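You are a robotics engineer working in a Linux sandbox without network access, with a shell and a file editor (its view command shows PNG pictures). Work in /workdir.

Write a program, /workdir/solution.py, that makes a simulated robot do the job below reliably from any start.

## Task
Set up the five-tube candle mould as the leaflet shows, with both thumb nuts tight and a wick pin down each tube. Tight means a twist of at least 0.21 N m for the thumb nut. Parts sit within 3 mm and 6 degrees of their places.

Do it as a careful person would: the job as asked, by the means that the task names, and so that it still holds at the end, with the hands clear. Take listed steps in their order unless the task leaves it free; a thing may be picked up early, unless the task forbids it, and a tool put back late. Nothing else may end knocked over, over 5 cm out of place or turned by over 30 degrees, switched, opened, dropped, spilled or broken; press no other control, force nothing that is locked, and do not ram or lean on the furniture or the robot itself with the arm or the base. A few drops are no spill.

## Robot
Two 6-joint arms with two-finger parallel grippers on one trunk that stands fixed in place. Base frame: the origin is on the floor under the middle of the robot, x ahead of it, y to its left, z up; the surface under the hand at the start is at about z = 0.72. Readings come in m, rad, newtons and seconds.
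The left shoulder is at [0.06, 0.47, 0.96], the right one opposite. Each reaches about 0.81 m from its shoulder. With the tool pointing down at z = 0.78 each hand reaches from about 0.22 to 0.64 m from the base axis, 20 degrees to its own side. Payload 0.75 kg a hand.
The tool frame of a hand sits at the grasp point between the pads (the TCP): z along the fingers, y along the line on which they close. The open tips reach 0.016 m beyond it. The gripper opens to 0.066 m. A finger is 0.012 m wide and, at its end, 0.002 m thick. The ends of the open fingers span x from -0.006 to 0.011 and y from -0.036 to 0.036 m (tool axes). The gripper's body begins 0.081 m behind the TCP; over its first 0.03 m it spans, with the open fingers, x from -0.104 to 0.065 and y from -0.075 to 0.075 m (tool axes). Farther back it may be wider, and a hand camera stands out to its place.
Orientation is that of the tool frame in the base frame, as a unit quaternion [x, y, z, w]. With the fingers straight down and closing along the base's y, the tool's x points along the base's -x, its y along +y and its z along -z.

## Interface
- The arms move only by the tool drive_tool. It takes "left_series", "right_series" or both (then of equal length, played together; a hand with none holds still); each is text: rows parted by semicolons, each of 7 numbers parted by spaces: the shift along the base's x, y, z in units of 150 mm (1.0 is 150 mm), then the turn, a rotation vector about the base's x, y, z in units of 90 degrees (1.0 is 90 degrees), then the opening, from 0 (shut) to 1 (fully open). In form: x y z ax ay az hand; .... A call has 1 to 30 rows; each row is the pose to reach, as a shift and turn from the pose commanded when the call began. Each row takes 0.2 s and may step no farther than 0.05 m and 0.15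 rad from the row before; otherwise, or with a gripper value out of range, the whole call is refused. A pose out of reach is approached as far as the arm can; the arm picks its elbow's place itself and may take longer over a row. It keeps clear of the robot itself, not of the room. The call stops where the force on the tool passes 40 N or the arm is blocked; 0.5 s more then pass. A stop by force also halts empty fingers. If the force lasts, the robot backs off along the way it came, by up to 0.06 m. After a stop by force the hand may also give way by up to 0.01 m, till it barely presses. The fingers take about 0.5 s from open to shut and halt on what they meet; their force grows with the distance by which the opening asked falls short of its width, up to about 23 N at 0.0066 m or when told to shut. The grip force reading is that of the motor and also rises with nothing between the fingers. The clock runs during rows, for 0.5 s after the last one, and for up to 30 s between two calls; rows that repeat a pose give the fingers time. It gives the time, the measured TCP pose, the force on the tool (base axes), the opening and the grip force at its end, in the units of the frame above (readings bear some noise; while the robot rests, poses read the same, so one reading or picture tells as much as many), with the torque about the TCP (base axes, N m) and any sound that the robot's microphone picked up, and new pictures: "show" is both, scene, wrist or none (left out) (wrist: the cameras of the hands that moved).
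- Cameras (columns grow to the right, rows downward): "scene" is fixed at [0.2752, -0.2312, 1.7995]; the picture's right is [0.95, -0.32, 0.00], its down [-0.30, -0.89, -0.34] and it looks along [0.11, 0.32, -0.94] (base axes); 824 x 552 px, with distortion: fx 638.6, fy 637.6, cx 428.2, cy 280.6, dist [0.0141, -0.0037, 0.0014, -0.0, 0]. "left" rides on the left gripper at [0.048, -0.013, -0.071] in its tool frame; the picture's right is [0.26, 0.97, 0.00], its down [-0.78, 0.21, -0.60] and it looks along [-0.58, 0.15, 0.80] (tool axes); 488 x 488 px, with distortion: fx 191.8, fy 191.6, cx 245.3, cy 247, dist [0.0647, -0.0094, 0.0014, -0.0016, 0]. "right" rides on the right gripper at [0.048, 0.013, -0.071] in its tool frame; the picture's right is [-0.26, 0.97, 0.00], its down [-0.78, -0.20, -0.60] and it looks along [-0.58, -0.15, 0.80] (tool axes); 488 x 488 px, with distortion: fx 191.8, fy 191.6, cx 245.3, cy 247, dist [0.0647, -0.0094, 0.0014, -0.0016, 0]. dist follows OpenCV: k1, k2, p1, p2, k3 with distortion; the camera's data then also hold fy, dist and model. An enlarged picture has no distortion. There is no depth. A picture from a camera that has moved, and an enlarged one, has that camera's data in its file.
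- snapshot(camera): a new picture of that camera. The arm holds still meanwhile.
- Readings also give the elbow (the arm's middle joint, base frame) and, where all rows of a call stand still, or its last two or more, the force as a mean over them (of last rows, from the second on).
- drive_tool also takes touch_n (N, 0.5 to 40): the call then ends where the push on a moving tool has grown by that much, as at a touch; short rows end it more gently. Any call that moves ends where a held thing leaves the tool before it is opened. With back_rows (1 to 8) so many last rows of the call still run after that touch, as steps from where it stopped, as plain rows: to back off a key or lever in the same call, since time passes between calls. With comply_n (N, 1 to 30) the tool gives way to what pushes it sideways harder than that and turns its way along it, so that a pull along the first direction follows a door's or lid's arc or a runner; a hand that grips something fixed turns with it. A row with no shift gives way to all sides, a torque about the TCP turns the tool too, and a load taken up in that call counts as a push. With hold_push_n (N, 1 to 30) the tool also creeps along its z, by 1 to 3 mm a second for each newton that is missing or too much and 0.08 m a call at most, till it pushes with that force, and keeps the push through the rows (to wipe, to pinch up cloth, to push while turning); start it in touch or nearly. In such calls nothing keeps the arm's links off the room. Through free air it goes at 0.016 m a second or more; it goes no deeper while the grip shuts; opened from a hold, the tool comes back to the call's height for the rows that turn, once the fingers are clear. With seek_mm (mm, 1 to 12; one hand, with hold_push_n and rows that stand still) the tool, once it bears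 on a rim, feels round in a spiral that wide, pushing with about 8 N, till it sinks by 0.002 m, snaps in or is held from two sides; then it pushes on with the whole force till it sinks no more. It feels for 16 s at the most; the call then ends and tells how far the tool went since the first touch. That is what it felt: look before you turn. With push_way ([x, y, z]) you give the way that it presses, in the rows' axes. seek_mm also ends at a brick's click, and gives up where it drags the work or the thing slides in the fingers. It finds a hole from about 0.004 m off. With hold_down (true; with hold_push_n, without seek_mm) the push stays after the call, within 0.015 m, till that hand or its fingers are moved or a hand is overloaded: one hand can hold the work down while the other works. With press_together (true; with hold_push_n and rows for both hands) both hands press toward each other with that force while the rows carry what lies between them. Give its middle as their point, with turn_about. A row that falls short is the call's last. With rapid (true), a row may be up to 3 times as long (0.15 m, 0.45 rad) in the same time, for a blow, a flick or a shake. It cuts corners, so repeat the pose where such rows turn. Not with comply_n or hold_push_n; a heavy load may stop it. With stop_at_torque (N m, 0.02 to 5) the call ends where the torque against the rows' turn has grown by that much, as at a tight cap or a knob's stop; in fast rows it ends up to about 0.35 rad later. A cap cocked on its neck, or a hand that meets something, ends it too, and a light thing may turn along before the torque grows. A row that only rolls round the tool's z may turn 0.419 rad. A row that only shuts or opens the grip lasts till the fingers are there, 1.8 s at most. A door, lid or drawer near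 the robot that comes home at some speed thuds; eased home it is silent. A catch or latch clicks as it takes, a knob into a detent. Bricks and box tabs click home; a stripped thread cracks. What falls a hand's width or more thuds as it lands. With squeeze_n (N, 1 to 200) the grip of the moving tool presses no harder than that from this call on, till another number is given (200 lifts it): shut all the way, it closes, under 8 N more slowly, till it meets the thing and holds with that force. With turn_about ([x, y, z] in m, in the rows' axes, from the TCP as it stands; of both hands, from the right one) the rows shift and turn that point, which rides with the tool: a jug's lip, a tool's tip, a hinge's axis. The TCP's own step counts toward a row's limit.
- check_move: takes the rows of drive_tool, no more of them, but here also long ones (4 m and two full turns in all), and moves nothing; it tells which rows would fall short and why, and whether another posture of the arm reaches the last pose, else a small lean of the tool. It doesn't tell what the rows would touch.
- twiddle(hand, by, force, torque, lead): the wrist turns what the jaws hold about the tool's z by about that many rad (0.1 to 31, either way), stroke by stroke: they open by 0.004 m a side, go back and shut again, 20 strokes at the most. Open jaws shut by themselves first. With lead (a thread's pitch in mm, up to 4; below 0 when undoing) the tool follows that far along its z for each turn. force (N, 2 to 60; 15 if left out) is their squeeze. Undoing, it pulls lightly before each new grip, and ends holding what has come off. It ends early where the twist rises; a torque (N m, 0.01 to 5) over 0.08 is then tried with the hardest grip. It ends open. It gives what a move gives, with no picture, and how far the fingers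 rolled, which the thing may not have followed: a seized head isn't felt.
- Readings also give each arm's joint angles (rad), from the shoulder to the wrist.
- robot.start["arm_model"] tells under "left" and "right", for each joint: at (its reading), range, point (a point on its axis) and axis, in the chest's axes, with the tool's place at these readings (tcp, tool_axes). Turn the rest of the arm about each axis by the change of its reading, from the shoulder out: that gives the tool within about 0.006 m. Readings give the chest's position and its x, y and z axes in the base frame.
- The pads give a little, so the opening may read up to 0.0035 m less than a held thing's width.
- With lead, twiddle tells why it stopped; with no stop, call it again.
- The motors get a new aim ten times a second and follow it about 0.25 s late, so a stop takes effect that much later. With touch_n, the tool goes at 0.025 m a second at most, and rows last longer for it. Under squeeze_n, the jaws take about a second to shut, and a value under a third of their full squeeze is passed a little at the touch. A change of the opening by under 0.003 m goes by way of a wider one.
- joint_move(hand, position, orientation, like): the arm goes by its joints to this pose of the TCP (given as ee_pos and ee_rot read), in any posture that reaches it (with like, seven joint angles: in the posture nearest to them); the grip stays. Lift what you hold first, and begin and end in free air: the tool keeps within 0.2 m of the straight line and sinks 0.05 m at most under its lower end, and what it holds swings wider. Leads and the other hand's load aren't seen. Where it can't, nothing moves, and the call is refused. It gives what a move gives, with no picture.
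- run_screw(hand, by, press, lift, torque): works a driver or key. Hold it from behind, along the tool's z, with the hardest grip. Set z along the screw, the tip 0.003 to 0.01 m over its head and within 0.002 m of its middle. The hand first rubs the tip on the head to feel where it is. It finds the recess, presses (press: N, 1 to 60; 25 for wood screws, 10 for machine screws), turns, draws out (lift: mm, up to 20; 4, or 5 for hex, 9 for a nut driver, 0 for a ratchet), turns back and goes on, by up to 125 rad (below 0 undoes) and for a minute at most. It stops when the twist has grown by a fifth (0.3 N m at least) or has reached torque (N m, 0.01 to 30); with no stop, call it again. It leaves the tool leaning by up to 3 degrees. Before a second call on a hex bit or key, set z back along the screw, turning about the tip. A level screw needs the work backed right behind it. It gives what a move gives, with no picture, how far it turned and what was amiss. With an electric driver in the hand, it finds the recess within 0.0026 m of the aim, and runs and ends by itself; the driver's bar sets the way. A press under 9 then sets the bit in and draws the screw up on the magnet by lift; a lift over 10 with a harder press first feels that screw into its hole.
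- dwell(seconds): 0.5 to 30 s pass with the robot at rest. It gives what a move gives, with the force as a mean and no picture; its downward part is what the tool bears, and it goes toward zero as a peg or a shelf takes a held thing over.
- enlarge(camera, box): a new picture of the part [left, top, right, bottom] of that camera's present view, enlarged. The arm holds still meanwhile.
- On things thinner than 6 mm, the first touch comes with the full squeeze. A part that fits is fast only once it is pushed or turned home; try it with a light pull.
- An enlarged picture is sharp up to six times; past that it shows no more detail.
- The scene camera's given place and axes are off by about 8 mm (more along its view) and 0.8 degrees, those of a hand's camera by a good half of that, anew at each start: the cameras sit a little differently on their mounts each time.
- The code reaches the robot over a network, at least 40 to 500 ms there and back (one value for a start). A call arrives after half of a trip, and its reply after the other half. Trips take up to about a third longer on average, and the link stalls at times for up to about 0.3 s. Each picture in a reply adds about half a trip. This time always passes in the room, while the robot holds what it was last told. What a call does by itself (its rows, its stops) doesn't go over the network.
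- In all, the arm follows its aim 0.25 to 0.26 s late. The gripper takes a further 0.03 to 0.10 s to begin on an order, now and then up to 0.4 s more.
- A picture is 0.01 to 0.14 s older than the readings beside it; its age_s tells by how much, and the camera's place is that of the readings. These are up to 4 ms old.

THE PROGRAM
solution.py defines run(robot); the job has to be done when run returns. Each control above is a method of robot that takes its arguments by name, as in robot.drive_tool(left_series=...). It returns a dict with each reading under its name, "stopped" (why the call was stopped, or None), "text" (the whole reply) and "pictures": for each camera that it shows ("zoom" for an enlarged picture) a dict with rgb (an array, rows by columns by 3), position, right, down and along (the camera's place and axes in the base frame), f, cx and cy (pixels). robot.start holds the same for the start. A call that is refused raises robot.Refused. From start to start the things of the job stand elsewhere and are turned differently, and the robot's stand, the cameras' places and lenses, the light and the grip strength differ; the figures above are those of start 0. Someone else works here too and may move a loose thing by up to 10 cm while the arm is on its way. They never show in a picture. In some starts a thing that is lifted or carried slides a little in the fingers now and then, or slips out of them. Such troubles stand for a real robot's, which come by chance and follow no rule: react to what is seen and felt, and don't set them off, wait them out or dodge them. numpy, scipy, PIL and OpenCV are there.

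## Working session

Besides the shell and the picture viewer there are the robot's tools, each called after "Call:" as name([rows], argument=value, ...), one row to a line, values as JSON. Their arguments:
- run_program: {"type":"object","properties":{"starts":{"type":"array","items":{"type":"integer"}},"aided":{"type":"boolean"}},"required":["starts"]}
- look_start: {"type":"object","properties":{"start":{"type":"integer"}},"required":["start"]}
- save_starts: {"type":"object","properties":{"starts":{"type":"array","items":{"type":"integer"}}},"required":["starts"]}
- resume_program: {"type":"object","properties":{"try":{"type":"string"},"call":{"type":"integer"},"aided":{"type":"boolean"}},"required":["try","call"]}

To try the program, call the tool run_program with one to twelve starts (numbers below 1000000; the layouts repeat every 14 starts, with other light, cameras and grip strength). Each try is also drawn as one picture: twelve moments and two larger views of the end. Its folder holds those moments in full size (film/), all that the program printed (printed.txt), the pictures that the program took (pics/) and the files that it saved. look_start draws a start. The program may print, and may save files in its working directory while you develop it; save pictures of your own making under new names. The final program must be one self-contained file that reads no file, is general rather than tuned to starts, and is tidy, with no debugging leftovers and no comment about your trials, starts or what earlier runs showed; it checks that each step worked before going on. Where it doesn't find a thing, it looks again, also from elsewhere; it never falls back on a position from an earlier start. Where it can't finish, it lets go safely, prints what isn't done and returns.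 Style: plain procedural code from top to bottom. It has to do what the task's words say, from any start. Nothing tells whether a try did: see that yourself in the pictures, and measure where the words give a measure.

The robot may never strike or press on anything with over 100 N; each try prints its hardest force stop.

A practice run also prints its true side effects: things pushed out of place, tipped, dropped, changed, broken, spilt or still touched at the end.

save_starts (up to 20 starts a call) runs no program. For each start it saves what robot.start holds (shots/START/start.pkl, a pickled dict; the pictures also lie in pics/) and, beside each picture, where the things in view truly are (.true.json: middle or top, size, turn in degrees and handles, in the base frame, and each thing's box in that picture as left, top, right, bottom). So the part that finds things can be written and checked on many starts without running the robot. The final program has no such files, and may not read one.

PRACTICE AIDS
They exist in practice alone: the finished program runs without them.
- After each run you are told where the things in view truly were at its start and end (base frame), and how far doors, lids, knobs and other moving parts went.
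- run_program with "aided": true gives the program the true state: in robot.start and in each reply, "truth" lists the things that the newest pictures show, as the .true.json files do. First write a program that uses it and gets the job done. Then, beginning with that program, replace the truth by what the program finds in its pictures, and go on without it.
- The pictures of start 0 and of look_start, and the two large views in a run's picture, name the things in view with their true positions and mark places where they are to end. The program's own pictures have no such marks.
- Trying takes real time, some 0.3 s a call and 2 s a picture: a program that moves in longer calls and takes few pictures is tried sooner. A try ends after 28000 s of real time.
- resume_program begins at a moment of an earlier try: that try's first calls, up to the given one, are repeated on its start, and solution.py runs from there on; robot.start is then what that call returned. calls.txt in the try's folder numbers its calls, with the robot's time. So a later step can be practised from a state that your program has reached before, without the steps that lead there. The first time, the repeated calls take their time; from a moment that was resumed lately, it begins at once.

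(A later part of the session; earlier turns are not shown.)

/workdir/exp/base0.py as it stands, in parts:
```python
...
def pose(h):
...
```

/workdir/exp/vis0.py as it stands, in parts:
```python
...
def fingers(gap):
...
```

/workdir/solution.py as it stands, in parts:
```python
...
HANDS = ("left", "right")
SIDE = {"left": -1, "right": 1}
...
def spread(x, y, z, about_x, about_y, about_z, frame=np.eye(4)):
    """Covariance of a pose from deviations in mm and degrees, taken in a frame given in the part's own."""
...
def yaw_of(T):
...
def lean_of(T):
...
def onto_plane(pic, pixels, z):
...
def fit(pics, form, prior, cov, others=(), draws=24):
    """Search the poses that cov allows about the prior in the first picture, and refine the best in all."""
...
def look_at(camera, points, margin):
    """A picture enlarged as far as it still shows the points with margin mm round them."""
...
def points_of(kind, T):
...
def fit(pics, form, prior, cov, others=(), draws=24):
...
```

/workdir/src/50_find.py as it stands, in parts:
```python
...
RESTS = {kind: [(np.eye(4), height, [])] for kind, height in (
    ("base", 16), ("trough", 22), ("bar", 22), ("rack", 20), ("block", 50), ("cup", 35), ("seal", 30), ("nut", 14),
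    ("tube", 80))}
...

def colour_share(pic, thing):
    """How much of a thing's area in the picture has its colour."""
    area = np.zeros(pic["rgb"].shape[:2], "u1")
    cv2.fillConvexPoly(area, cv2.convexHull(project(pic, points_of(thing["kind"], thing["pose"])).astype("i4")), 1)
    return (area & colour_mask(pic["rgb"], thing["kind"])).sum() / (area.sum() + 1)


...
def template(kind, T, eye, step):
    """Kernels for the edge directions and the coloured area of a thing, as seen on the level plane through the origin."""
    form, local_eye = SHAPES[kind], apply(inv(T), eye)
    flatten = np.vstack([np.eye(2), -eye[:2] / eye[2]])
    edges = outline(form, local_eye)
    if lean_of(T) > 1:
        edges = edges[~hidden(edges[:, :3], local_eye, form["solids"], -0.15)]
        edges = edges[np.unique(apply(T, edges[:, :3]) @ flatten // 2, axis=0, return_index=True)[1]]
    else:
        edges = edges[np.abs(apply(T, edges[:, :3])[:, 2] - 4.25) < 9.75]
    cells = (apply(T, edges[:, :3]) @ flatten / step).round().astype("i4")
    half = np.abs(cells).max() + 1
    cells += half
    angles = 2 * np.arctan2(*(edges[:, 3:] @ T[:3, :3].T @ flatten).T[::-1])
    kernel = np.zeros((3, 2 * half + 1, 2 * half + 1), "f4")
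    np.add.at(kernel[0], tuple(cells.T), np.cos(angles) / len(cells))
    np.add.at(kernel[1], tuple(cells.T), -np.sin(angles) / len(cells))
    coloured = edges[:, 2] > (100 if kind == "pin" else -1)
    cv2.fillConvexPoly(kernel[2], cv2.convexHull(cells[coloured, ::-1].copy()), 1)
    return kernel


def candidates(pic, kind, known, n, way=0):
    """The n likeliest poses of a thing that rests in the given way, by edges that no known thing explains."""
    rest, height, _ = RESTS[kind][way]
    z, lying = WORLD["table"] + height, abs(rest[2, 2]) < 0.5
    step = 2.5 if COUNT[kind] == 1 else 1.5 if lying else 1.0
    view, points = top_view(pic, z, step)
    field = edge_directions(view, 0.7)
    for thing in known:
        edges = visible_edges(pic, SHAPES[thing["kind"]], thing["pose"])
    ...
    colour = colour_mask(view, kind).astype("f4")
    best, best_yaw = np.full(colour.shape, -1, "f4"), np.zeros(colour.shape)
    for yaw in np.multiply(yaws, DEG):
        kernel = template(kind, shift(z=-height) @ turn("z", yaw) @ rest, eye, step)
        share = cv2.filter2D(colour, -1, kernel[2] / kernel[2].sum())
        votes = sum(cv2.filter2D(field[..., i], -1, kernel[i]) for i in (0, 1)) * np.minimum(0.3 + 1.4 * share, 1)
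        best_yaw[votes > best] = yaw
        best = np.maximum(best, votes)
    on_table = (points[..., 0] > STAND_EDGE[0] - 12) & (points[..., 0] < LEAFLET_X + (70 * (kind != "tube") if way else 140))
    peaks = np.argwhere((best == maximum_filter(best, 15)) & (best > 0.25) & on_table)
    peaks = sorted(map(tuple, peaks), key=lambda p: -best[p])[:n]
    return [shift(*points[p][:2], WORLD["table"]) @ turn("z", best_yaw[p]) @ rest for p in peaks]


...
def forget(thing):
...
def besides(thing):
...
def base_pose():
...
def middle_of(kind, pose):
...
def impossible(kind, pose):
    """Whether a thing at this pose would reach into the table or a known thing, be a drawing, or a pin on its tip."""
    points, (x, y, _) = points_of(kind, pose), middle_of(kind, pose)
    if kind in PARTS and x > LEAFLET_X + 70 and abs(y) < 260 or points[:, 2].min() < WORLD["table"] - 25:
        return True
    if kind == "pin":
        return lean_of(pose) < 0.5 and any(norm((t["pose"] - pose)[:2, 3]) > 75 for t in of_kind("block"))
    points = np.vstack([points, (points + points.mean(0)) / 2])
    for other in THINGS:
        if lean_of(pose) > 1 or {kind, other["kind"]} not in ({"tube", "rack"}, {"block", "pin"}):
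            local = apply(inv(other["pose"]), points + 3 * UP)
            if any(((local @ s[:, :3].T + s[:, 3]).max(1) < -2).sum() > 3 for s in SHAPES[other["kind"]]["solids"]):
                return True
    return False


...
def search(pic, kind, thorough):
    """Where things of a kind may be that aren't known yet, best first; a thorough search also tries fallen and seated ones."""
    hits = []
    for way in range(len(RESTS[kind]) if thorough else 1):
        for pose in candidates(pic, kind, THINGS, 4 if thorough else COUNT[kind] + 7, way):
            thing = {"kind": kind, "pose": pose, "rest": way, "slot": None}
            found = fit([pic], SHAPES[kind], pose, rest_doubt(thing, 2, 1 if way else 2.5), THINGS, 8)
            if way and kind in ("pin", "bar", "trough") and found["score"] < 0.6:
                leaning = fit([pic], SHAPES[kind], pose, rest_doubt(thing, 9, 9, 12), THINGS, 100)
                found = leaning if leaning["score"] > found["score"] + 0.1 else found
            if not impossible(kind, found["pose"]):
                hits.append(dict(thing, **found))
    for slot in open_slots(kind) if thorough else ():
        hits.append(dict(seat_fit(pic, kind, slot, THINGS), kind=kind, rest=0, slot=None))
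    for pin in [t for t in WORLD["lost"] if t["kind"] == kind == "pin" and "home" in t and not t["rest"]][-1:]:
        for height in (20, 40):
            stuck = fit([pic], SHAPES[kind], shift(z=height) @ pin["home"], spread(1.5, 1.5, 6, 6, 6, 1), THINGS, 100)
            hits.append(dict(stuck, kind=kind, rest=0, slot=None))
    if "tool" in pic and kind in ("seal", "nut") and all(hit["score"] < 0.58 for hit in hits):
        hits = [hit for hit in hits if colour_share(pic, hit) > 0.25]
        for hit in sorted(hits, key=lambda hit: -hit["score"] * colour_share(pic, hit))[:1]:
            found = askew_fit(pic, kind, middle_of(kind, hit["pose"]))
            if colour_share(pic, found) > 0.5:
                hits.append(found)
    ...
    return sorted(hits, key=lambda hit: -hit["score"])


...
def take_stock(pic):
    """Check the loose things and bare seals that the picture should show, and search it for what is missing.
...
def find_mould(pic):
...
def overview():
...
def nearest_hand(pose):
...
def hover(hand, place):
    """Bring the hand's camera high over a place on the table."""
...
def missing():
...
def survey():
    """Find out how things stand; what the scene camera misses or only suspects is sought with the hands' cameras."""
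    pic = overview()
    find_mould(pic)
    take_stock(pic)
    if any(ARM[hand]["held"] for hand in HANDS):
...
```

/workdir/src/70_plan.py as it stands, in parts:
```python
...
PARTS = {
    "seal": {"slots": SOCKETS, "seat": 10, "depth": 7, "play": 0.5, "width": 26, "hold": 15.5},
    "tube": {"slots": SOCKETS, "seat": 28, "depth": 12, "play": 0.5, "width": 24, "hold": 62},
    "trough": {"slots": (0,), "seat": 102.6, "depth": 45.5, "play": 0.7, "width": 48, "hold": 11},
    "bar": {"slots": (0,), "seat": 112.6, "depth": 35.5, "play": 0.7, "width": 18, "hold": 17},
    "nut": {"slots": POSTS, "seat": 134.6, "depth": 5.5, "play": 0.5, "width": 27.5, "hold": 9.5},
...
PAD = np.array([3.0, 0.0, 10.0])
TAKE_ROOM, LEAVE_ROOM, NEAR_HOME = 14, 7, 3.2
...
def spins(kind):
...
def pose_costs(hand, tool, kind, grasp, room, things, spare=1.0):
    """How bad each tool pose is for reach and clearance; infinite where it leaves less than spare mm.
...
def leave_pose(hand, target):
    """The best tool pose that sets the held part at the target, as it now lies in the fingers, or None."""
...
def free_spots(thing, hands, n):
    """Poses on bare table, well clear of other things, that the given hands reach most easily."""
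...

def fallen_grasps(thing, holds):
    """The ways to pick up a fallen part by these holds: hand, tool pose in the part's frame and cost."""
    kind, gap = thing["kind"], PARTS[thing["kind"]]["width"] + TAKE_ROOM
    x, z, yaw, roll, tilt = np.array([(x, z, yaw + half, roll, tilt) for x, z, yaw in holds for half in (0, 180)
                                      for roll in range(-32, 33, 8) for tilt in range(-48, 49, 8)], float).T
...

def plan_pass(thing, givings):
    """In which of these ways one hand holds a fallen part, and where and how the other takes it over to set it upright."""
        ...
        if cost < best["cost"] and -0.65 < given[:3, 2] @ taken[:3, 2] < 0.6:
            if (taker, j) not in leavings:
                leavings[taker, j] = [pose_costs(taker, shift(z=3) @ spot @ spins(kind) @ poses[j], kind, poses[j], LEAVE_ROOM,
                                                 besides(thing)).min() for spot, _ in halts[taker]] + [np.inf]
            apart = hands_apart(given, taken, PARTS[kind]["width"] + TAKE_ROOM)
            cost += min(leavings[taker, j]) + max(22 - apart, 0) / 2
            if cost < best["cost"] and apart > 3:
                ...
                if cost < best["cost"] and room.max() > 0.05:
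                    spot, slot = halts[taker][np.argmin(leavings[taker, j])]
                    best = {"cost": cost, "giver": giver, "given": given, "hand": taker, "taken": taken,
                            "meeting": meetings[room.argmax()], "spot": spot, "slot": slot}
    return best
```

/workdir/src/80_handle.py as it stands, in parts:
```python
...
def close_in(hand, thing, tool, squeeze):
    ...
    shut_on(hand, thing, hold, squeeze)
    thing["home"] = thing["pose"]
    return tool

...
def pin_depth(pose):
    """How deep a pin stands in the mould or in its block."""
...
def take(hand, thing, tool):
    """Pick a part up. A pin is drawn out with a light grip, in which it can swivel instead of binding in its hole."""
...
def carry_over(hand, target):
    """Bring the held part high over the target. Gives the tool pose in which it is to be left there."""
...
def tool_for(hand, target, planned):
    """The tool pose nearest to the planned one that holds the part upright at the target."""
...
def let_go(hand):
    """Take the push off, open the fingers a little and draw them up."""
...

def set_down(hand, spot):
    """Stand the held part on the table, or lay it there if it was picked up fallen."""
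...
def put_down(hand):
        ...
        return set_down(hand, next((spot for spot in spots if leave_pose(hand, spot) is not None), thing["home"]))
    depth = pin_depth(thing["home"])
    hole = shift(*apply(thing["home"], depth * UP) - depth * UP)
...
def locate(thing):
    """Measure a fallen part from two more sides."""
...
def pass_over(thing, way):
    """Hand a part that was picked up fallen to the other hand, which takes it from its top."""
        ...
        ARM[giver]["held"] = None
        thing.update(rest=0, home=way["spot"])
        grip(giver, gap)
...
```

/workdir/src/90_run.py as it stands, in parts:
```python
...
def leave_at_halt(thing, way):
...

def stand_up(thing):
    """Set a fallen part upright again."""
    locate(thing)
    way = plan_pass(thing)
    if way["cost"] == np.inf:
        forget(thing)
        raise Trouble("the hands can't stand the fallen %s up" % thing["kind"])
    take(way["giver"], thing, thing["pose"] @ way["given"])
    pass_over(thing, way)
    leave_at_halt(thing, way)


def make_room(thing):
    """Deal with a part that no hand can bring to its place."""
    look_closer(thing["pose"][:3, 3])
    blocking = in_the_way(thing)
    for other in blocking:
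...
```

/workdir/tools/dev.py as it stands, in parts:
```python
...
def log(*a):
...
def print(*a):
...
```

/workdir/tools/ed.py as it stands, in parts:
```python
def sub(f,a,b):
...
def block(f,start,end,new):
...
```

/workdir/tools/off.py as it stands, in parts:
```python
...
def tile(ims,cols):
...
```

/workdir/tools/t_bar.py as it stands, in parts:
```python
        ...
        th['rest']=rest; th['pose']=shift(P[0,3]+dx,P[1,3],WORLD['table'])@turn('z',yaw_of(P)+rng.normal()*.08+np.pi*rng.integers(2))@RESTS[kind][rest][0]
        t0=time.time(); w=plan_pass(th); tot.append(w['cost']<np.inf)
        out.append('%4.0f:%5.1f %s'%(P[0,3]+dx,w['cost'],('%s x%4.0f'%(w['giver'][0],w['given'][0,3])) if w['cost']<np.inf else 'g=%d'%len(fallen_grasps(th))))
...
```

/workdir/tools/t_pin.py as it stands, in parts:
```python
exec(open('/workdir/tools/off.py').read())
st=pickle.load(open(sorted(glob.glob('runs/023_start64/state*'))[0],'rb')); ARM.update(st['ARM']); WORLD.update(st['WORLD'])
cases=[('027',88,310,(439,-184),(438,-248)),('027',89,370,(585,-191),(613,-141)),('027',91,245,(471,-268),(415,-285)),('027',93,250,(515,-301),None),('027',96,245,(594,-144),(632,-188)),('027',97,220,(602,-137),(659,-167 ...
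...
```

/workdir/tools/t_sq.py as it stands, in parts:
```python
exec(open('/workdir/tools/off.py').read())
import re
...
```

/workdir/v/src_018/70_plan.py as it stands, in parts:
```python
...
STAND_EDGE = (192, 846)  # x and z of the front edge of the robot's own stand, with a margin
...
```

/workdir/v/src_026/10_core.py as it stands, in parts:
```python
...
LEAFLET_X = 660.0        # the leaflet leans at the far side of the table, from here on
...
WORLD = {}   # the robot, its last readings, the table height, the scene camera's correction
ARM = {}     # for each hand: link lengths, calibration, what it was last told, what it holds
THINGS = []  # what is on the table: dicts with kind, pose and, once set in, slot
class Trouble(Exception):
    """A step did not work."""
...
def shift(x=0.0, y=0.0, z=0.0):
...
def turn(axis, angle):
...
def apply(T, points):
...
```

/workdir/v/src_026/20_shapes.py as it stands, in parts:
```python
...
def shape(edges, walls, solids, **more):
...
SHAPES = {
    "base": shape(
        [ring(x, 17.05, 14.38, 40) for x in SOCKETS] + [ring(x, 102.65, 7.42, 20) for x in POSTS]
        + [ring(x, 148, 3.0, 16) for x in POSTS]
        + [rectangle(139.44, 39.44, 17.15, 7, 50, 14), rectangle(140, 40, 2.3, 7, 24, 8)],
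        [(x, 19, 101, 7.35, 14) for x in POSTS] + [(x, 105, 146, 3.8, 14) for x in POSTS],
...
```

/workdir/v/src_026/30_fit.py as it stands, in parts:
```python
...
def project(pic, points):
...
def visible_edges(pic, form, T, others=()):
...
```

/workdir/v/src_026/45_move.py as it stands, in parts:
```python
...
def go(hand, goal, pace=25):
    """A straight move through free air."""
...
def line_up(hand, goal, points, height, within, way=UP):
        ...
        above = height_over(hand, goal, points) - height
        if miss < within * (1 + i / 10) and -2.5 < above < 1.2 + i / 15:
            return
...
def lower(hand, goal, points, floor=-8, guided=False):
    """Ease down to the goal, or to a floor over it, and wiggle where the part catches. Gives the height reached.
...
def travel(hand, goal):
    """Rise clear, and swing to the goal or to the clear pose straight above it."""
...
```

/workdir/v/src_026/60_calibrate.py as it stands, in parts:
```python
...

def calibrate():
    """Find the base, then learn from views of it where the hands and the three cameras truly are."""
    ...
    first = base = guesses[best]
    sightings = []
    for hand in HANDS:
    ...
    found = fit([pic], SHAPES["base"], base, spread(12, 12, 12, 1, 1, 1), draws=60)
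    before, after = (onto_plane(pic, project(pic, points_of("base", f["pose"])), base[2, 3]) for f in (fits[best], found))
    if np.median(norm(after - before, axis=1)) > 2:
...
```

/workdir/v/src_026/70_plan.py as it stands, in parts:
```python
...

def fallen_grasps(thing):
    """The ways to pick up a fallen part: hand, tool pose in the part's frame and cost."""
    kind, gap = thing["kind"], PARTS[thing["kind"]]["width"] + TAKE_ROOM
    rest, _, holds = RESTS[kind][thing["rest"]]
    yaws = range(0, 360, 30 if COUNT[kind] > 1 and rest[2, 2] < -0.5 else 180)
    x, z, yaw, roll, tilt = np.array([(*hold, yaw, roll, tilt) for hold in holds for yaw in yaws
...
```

```bash
cd /workdir; python3 - <<'E'
exec(open('/workdir/tools/ed.py').read())
sub('70_plan.py','''def fallen_grasps(thing, holds):
    """The ways to pick up a fallen part by these holds: hand, tool pose in the part's frame and cost."""
    kind, gap = thing["kind"], PARTS[thing["kind"]]["width"] + TAKE_ROOM
''','''def fallen_grasps(thing):
    """The ways to pick up a fallen part: hand, tool pose in the part's frame and cost."""
    kind, gap = thing["kind"], PARTS[thing["kind"]]["width"] + TAKE_ROOM
    holds = RESTS[kind][thing["rest"]][2]
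''')
block('90_run.py','def stand_up(','def make_room(','''def stand_up(thing):
    """Set a fallen part upright again; the passing is planned anew once it is known how it lies in the fingers."""
    locate(thing)
    way = plan_pass(thing, fallen_grasps(thing))
    if way["cost"] == np.inf:
        forget(thing)
    else:
        take(way["giver"], thing, thing["pose"] @ way["given"])
        way = plan_pass(thing, [(way["giver"], inv(thing["in_hand"]), 0)])
    if way["cost"] == np.inf:
        raise Trouble("the hands can't stand the fallen %s up" % thing["kind"])
    pass_over(thing, way)
    leave_at_halt(thing, way)


''')
sub('80_handle.py','''    thing["home"] = thing["pose"]
    return tool''','''    thing.update(home=thing["pose"], taken_at=tool)
    return tool''')
block('80_handle.py','def set_down(','    depth = pin_depth(thing["home"])','''def lay_down(hand, goal):
    go(hand, shift(z=12) @ goal)
    lower(hand, goal, [PAD])
    let_go(hand)


def set_down(hand, spot):
    """Stand the held part on the table."""
    lay_down(hand, tool_for(hand, spot, carry_over(hand, spot)))


def put_down(hand):
    """Empty the hand: a pin goes back into its hole, another part onto free table, and what can't stand to where it lay."""
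    thing = ARM[hand]["held"]
    if thing["rest"] or thing["kind"] != "pin":
        for spot in () if thing["rest"] else free_spots(thing, {hand, nearest_hand(base_pose())}, 20) + [thing["home"]]:
            if leave_pose(hand, spot) is not None:
                return set_down(hand, spot)
        travel(hand, thing["taken_at"])
        return lay_down(hand, thing["taken_at"])
''')
sub('80_handle.py','''        thing.update(rest=0, home=way["spot"])''','''        thing.update(rest=0, home=way["spot"], taken_at=way["leave"])''')
sub('70_plan.py','''            if (taker, j) not in leavings:
                leavings[taker, j] = [pose_costs(taker, shift(z=3) @ spot @ spins(kind) @ poses[j], kind, poses[j], LEAVE_ROOM,
                                                 besides(thing)).min() for spot, _ in halts[taker]] + [np.inf]
''','''            if (taker, j) not in leavings:
                leavings[taker, j] = plan_leaving(taker, thing, poses[j], halts[taker])
''')
sub('70_plan.py','''cost += min(leavings[taker, j]) + max''','''cost += leavings[taker, j]["cost"] + max''')
sub('70_plan.py','''                    spot, slot = halts[taker][np.argmin(leavings[taker, j])]
                    best = {"cost": cost, "giver": giver, "given": given, "hand": taker, "taken": taken,
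                            "meeting": meetings[room.argmax()], "spot": spot, "slot": slot}
''','''                    best = dict(leavings[taker, j], cost=cost, giver=giver, given=given, taken=taken,
                                meeting=meetings[room.argmax()])
''')
sub('70_plan.py','''def plan_pass(''','''def plan_leaving(hand, thing, grasp, halts):
    """At which of these halts, and in which tool pose, a hand best leaves a part that it has in this grasp."""
    best = {"cost": np.inf}
    for spot, slot in halts:
        tools = spot @ spins(thing["kind"]) @ grasp
        costs = pose_costs(hand, shift(z=3) @ tools, thing["kind"], grasp, LEAVE_ROOM, besides(thing))
        if costs.min() < best["cost"]:
            best = {"cost": costs.min(), "hand": hand, "leave": tools[costs.argmin()], "spot": spot, "slot": slot}
    return best


def plan_pass(''')
sub('45_move.py','-2.5 < above < 1.2 + i / 15','-2.5 < above < 1.2 + min(i / 3, 1) + i / 30')
sub('50_find.py','''def candidates(''','''def changed_parts(pic):
    """A mask of where the scene camera's picture differs from the first one, with a margin."""
    first = WORLD.setdefault("first overview", pic)
    scale = pic["f"] / first["f"]
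    before = cv2.warpAffine(first["rgb"], np.c_[np.eye(2) * scale, pic["centre"] - first["centre"] * scale], pic["rgb"].shape[1::-1])
    change = np.log((cv2.blur(pic["rgb"], (3, 3)) + np.float32(25)) / (cv2.blur(before, (3, 3)) + np.float32(25)))
    change = np.abs(change - cv2.blur(change, (121, 121))).max(2) > 0.16
    margin = int(20 * pic["f"] / norm((pic["pose"] - base_pose())[:3, 3]))
    return cv2.blur(change.astype("f4"), (2 * margin + 1,) * 2) > 0.005


def may_have_fallen(kind, pose):
    """Whether the scene camera has seen a change where a part would lie, or can't see that place."""
    pic = WORLD["overview"]
    pixels = project(pic, apply(pose, visible_edges(pic, SHAPES[kind], pose, THINGS)[:, :3])).astype(int)
    return len(pixels) < 20 or pic["changed"][pixels[:, 1], pixels[:, 0]].mean() > 0.4


def candidates(''')
sub('50_find.py','''    on_table = (points[..., 0] > STAND_EDGE[0] - 12) & (points[..., 0] < LEAFLET_X + (70 * (kind != "tube") if way else 140))
''','''    on_table = (points[..., 0] > STAND_EDGE[0] - 12) & (points[..., 0] < LEAFLET_X + 140)
''')
sub('50_find.py','''    peaks = sorted(map(tuple, peaks), key=lambda p: -best[p])[:n]
    return [shift(*points[p][:2], WORLD["table"]) @ turn("z", best_yaw[p]) @ rest for p in peaks]
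''','''    poses = [shift(*points[p][:2], WORLD["table"]) @ turn("z", best_yaw[p]) @ rest
             for p in sorted(map(tuple, peaks), key=lambda p: -best[p])[:100]]
    return [pose for pose in poses if not way or may_have_fallen(kind, pose)][:n]
''')
sub('50_find.py','''            if colour_share(pic, found) > 0.5:''','''            if colour_share(pic, found) > 0.5 and may_have_fallen(kind, found["pose"]):''')
sub('50_find.py','''    pic = overview()
    find_mould(pic)''','''    pic = overview()
    pic["changed"] = changed_parts(pic)
    find_mould(pic)''')
E
cat > tools/t_ch.py <<'E'
exec(open('/workdir/tools/off.py').read())
ims=[]
for r,c in [('027_start88',310),('027_start94',360),('027_start92',98),('026_start84',107),('026_start82',40000),('023_start75',900)]:
    fs=sorted(glob.glob('runs/%s/o*.pkl'%r)); WORLD.clear(); f=([x for x in fs if int(x[-8:-4])>=c-2]+fs[-1:])[0]
    p0=pickle.load(open(fs[0],'rb'))[0]; pic,THINGS[:],WORLD['table']=pickle.load(open(f,'rb')); changed_parts(p0); t0=time.time(); m=changed_parts(pic); print(time.time()-t0,m.mean())
    im=pic['rgb'][...,::-1].copy(); im[~m]//=2; ims.append(cv2.resize(im,(660,440),interpolation=cv2.INTER_AREA))
cv2.imwrite('v/a.jpg',tile(ims,3))
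E
python3 tools/t_ch.py
```

```text
0.18548917770385742 0.09546461743812823
0.4371764659881592 0.07506193997539576
0.38847851753234863 0.06848671938392074
0.23434734344482422 0.09363739265917172
0.2513279914855957 0.12901764360814041
0.30518388748168945 0.14057240907004223
```

View /workdir/v/a.jpg

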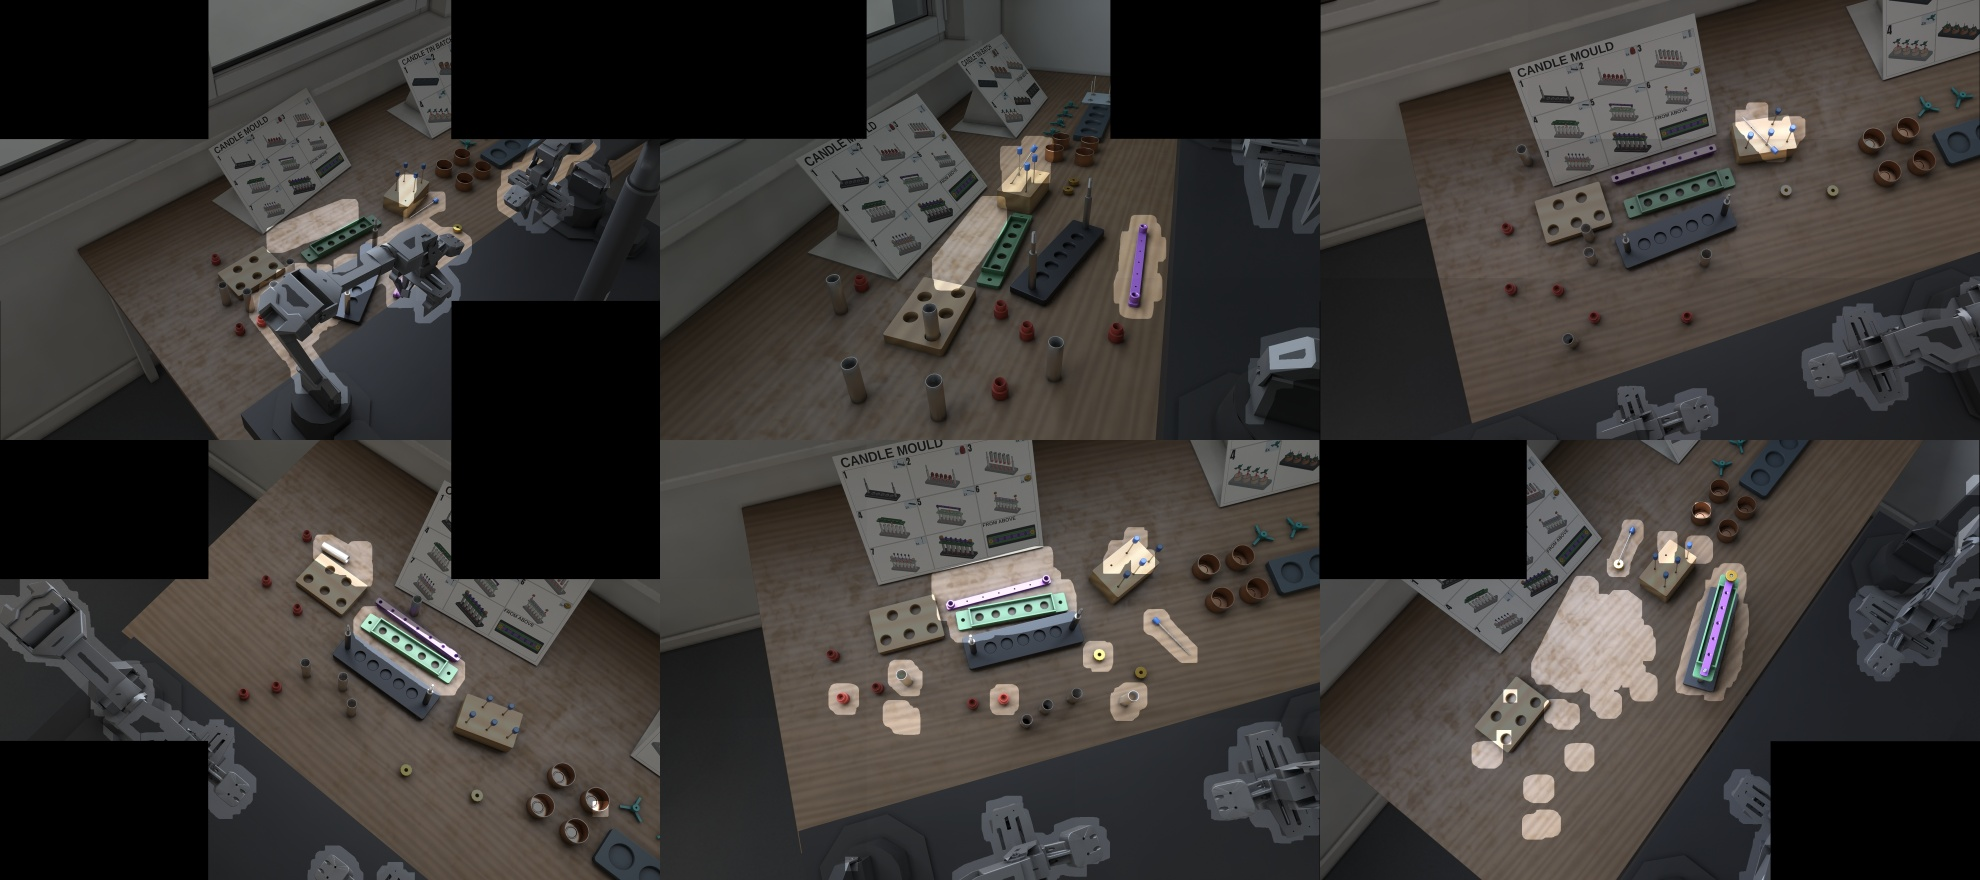

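```bash
cd /workdir; sed -n 1,56p src/60_calibrate.py
```

```text
# ---------------------------------------------------------------- calibrating on the mould base
# The unknowns are the base's place and turn, and for each arm six joint offsets and the camera's seat.

ARM_SPREAD = np.r_[np.array([1.2, 0.5, 0.8, 3, 0.8, 3]) * DEG, 5, 5, 5, np.full(3, 0.35 * DEG)]


def calibration_views(hand, base, n):
    """Joint angles, well above the table, from which the hand's camera sees the base in the most varied ways."""
    q = np.random.default_rng(0).uniform(JOINT_LOW + 0.1, JOINT_HIGH - 0.1, (150000, 6))
    tool = forward(hand, q)
    seen = (inv(tool @ ARM[hand]["mount"]) @ base @ [0, 0, 30, 1])[:, :3]
    height = lowest(tool, FULL_GAP)
    usable = ((height > CLEAR_HEIGHT + 25) & (height < 300) & (tool[:, 0, 3] > 210) & (tool[:, 0, 3] < 580)
              & (np.abs(tool[:, 1, 3]) < 480) & (tool[:, 2, 2] < -0.72)
              & (np.abs(seen[:, 0]) < 0.4 * seen[:, 2]) & (np.abs(seen[:, 1] + 0.35 * seen[:, 2]) < 0.22 * seen[:, 2]))
    chosen = np.flatnonzero(usable)[:400]
    gains = []
    for i in chosen:
        J = adjoint(inv(base) @ tool[i]) @ np.c_[jacobian(hand, q[i]), np.eye(6)] * ARM_SPREAD
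        J = np.c_[J, np.eye(6)[:, [0, 1, 2, 5]] * [10, 10, 10, 0.02]] * np.array([1, 1, 1, 150, 150, 150])[:, None]
        gains.append(J.T @ J * (800 / norm(seen[i])) ** 2)
    known, views = np.eye(16), []
    for _ in range(min(n, len(gains))):
        best = np.linalg.slogdet(known + gains)[1].argmax()
        known = known + gains[best]
        gains[best] = gains[best] * 0
        views.append(q[chosen[best]])
    return sorted(views, key=lambda view: view[5])


def solve_calibration(sightings, base):
    """Set the arms' calibration from sightings of the base and the fingertips, and give the base's pose."""
    scale = np.r_[15, 15, 8, 2 * DEG, ARM_SPREAD, ARM_SPREAD]
    terms = []
    for hand, what, pic, found in sightings:
        in_camera = inv(pic["pose"]) @ found["pose"]
        cov = inv(found["info"] + 1e-6 * np.eye(6)) + spread(0.25, 0.25, 0.25, 0.06, 0.06, 0.06, inv(in_camera))
        terms.append((hand, what, pic["read"], in_camera, inv(np.linalg.cholesky(cov))))

    def adopt(x):
        x = x * scale
        for hand, part in zip(HANDS, (x[4:16], x[16:])):
            ARM[hand].update(offset=part[:6], remount=to_pose(part[6:]))
        return base @ shift(*x[:3]) @ turn("z", x[3])

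    def misfit(x):
        pose, rows = adopt(x), [x]
        for hand, what, read, in_camera, weight in terms:
            arm = ARM[hand]
            camera = inv(pose) @ hand_camera(hand, read) if what == "base" else arm["mount"] @ arm["remount"]
            miss = weight @ to_vector(camera @ in_camera)
            rows.append(miss / (1 + miss @ miss / 40) ** 0.25)
        return np.concatenate(rows)

    return adopt(least_squares(misfit, np.zeros(len(scale)), method="lm", ftol=1e-4).x)
```

```bash
cd /workdir; python3 - <<'E'
exec(open('/workdir/tools/ed.py').read())
block('60_calibrate.py','def calibrate(','    sightings = []','''def find_base():
    """The base's pose as the scene camera sees it, and as it would then stand on the table.

    After a setback a hand's camera suggests further places.
    """
    pic = overview()
    fits = [fit([pic], SHAPES["base"], T, spread(5, 5, 12, 1, 1, 1.5)) for T in candidates(pic, "base", [], 4)]
    if WORLD["setbacks"]:
        hand = HANDS[WORLD["setbacks"] % 2]
        place = np.array([400, -100 * SIDE[hand], WORLD["table"]])
        hover(hand, place)
        fits += [fit([pic], SHAPES["base"], T, spread(20, 20, 12, 1, 1, 4), draws=100)
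                 for T in candidates(look_at(hand, place, 300), "base", [], 2)]
    if all(found["score"] < 0.45 for found in fits):
        raise Trouble("the mould base is not in sight")
    seen = max(fits, key=lambda found: found["score"])["pose"]
    return seen, shift(*onto_plane(pic, project(pic, seen[:3, 3]), WORLD["table"])) @ turn("z", yaw_of(seen))


def calibrate():
    """Find the base, then learn from views of it where the hands and the three cameras truly are."""
    seen, first = find_base()
    base = first
''')
sub('60_calibrate.py','''    base = first
    sightings = []''','''    base, sightings = first, []''')
sub('60_calibrate.py','''points_of("base", f["pose"])), base[2, 3]) for f in (fits[best], found))''','''points_of("base", T)), base[2, 3]) for T in (seen, found["pose"]))''')
sub('50_find.py','''    """How much of a thing's area in the picture has its colour."""
    area = np.zeros(pic["rgb"].shape[:2], "u1")
    cv2.fillConvexPoly(area, cv2.convexHull(project(pic, points_of(thing["kind"], thing["pose"])).astype("i4")), 1)
''','''    """How much of a thing's area in the picture has its colour; of a pin, the head counts."""
    area, points = np.zeros(pic["rgb"].shape[:2], "u1"), points_of(thing["kind"], np.eye(4))
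    points = apply(thing["pose"], points[coloured(thing["kind"], points)])
    cv2.fillConvexPoly(area, cv2.convexHull(project(pic, points).astype("i4")), 1)
''')
sub('50_find.py','''def colour_share(''','''def coloured(kind, points):
    return points[:, 2] > (100 if kind == "pin" else -1)


def colour_share(''')
sub('50_find.py','''    coloured = edges[:, 2] > (100 if kind == "pin" else -1)
    cv2.fillConvexPoly(kernel[2], cv2.convexHull(cells[coloured, ::-1].copy()), 1)''','''    cv2.fillConvexPoly(kernel[2], cv2.convexHull(cells[coloured(kind, edges), ::-1].copy()), 1)''')
sub('50_find.py','''    if kind in PARTS and x > LEAFLET_X + 70 and abs(y) < 260 or points[:, 2].min() < WORLD["table"] - 25:
''','''    far_edge = LEAFLET_X + (0 if kind == "tube" and lean_of(pose) > 1 else 70)
    if kind in PARTS and x > far_edge and abs(y) < 260 or points[:, 2].min() < WORLD["table"] - 25:
''')
sub('50_find.py','''            if not impossible(kind, found["pose"]):
                hits.append(dict(thing, **found))''','''            thing.update(found)
            if not impossible(kind, thing["pose"]) and not (way and kind == "pin" and colour_share(pic, thing) < 0.2):
                hits.append(thing)''')
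sub('50_find.py','''    return len(pixels) < 20 or pic["changed"]''','''    return len(pixels) < 20 and pose[1, 3] > -500 or len(pixels) and pic["changed"]''')
block('50_find.py','def may_have_fallen(','def candidates(','''def may_have_fallen(kind, pose):
    """Whether the scene camera has seen a change where a part would lie, or can't see that place of the work area."""
    pic = WORLD["overview"]
    pixels = project(pic, apply(pose, visible_edges(pic, SHAPES[kind], pose, THINGS)[:, :3])).astype(int)
    return pic["changed"][pixels[:, 1], pixels[:, 0]].mean() > 0.4 if len(pixels) > 20 else abs(pose[1, 3] - 45) < 525


''')
E
grep -n "overview()" src/*.py; ./build.sh dev; python3 -m pyflakes solution.py | grep -v redefinition; cat > tools/t_stock.py <<'E'
exec(open('/workdir/tools/off.py').read())
st=pickle.load(open(sorted(glob.glob('runs/023_start64/state*'))[0],'rb')); ARM.update(st['ARM'])
for r,c in [('027_start88',56),('027_start88',310),('027_start92',98),('026_start84',107),('023_start75',900),('026_start86',232),('026_start81',111),('026_start87',552),('026_start80',213)]:
    fs=sorted(glob.glob('runs/%s/o*.pkl'%r)); WORLD.clear(); f=([x for x in fs if int(x[-8:-4])>=c-2]+fs[-1:])[0]
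    p0=pickle.load(open(fs[0],'rb'))[0]; pic,THINGS[:],WORLD['table']=pickle.load(open(f,'rb')); changed_parts(p0); pic['changed']=changed_parts(pic); WORLD.update(overview=pic,lost=[])
    t0=time.time()
    if len(THINGS)==1: take_stock(pic)
    print(r,[(k,[(h['rest'],round(h['score'],2),*middle_of(k,h['pose']).round().astype(int).tolist()) for h in search(pic,k,True)[:2]]) for k in missing()].__repr__().replace('np.float64',''),round(time.time()-t0),flush=True)
E
python3 tools/t_stock.py; sed -i 's/plan_pass(th)/plan_pass(th,fallen_grasps(th))/' tools/t_bar.py; timeout 40 python3 tools/t_bar.py 0 bar 2 | head -3
```

```text
src/50_find.py:301:def overview():
src/50_find.py:338:    pic = overview()
src/60_calibrate.py:63:    pic = overview()
2268 solution.py
027_start88 [('seal', [(0, (0.29), 401, 405, 736), (0, (0.21), 387, 408, 738)]), ('tube', [(0, (0.23), 382, 34, 805), (0, (0.02), 218, -412, 760)]), ('nut', [(0, (0.22), 401, 0, 860)])] 29
027_start88 [('pin', [(1, (0.66), 437, -247, 726), (0, (0.41), 381, 34, 815)])] 7
027_start92 [('pin', [(0, (0.19), 536, -257, 785), (0, (0.16), 453, -41, 811)])] 7
026_start84 [('tube', [(1, (0.52), 716, 413, 731), (0, (0.16), 514, 12, 788)])] 6
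023_start75 [('pin', [(1, (0.62), 690, -172, 725), (1, (0.48), 353, -19, 721)])] 8
026_start86 [('pin', [(0, (0.41), 533, -126, 786), (1, (0.19), 562, -72, 727)])] 7
026_start81 [('trough', [(0, (0.67), 290, -15, 732), (0, (0.42), 294, -54, 730)])] 3
026_start87 [('trough', [(0, (0.78), 544, -35, 731), (0, (0.38), 545, -68, 731)])] 3
026_start80 [('seal', [(0, (0.41), 369, -21, 749), (0, (0.39), 410, 134, 744)])] 5
52 10 y  335  392:  6.7 l x -37 |  442: 10.0 l x -33 |  492:  5.8 l x  37 1s
54 12 y  439  383:  9.9 l x -47 |  433:  7.9 l x -33 |  483:  7.6 l x -40 1s
55 13 y  463  309: 11.2 l x  86 |  359:  9.8 l x -88 |  409:  7.8 l x  33 2s
python3.13: No module named pyflakes
Traceback (most recent call last):
  File "/workdir/tools/t_bar.py", line 18, in <module>
    print(d[-2:],int(d[-2:])%14,'y %4.0f'%P[1,3],' | '.join(out),'%.0fs'%(time.time()-t0),flush=True)
    ~~~~~^^^^^^^^^^^^^^^^^^^^^^^^^^^^^^^^^^^^^^^^^^^^^^^^^^^^^^^^^^^^^^^^^^^^^^^^^^^^^^^^^^^^^^^^^^^^
BrokenPipeError: [Errno 32] Broken pipe
Exception ignored on flushing sys.stdout:
BrokenPipeError: [Errno 32] Broken pipe
```

```bash
cd /workdir; cp -r src v/src_028; df -h /workdir | tail -1
```

```text
/dev/vda        252G   44G   39G  54% /
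```

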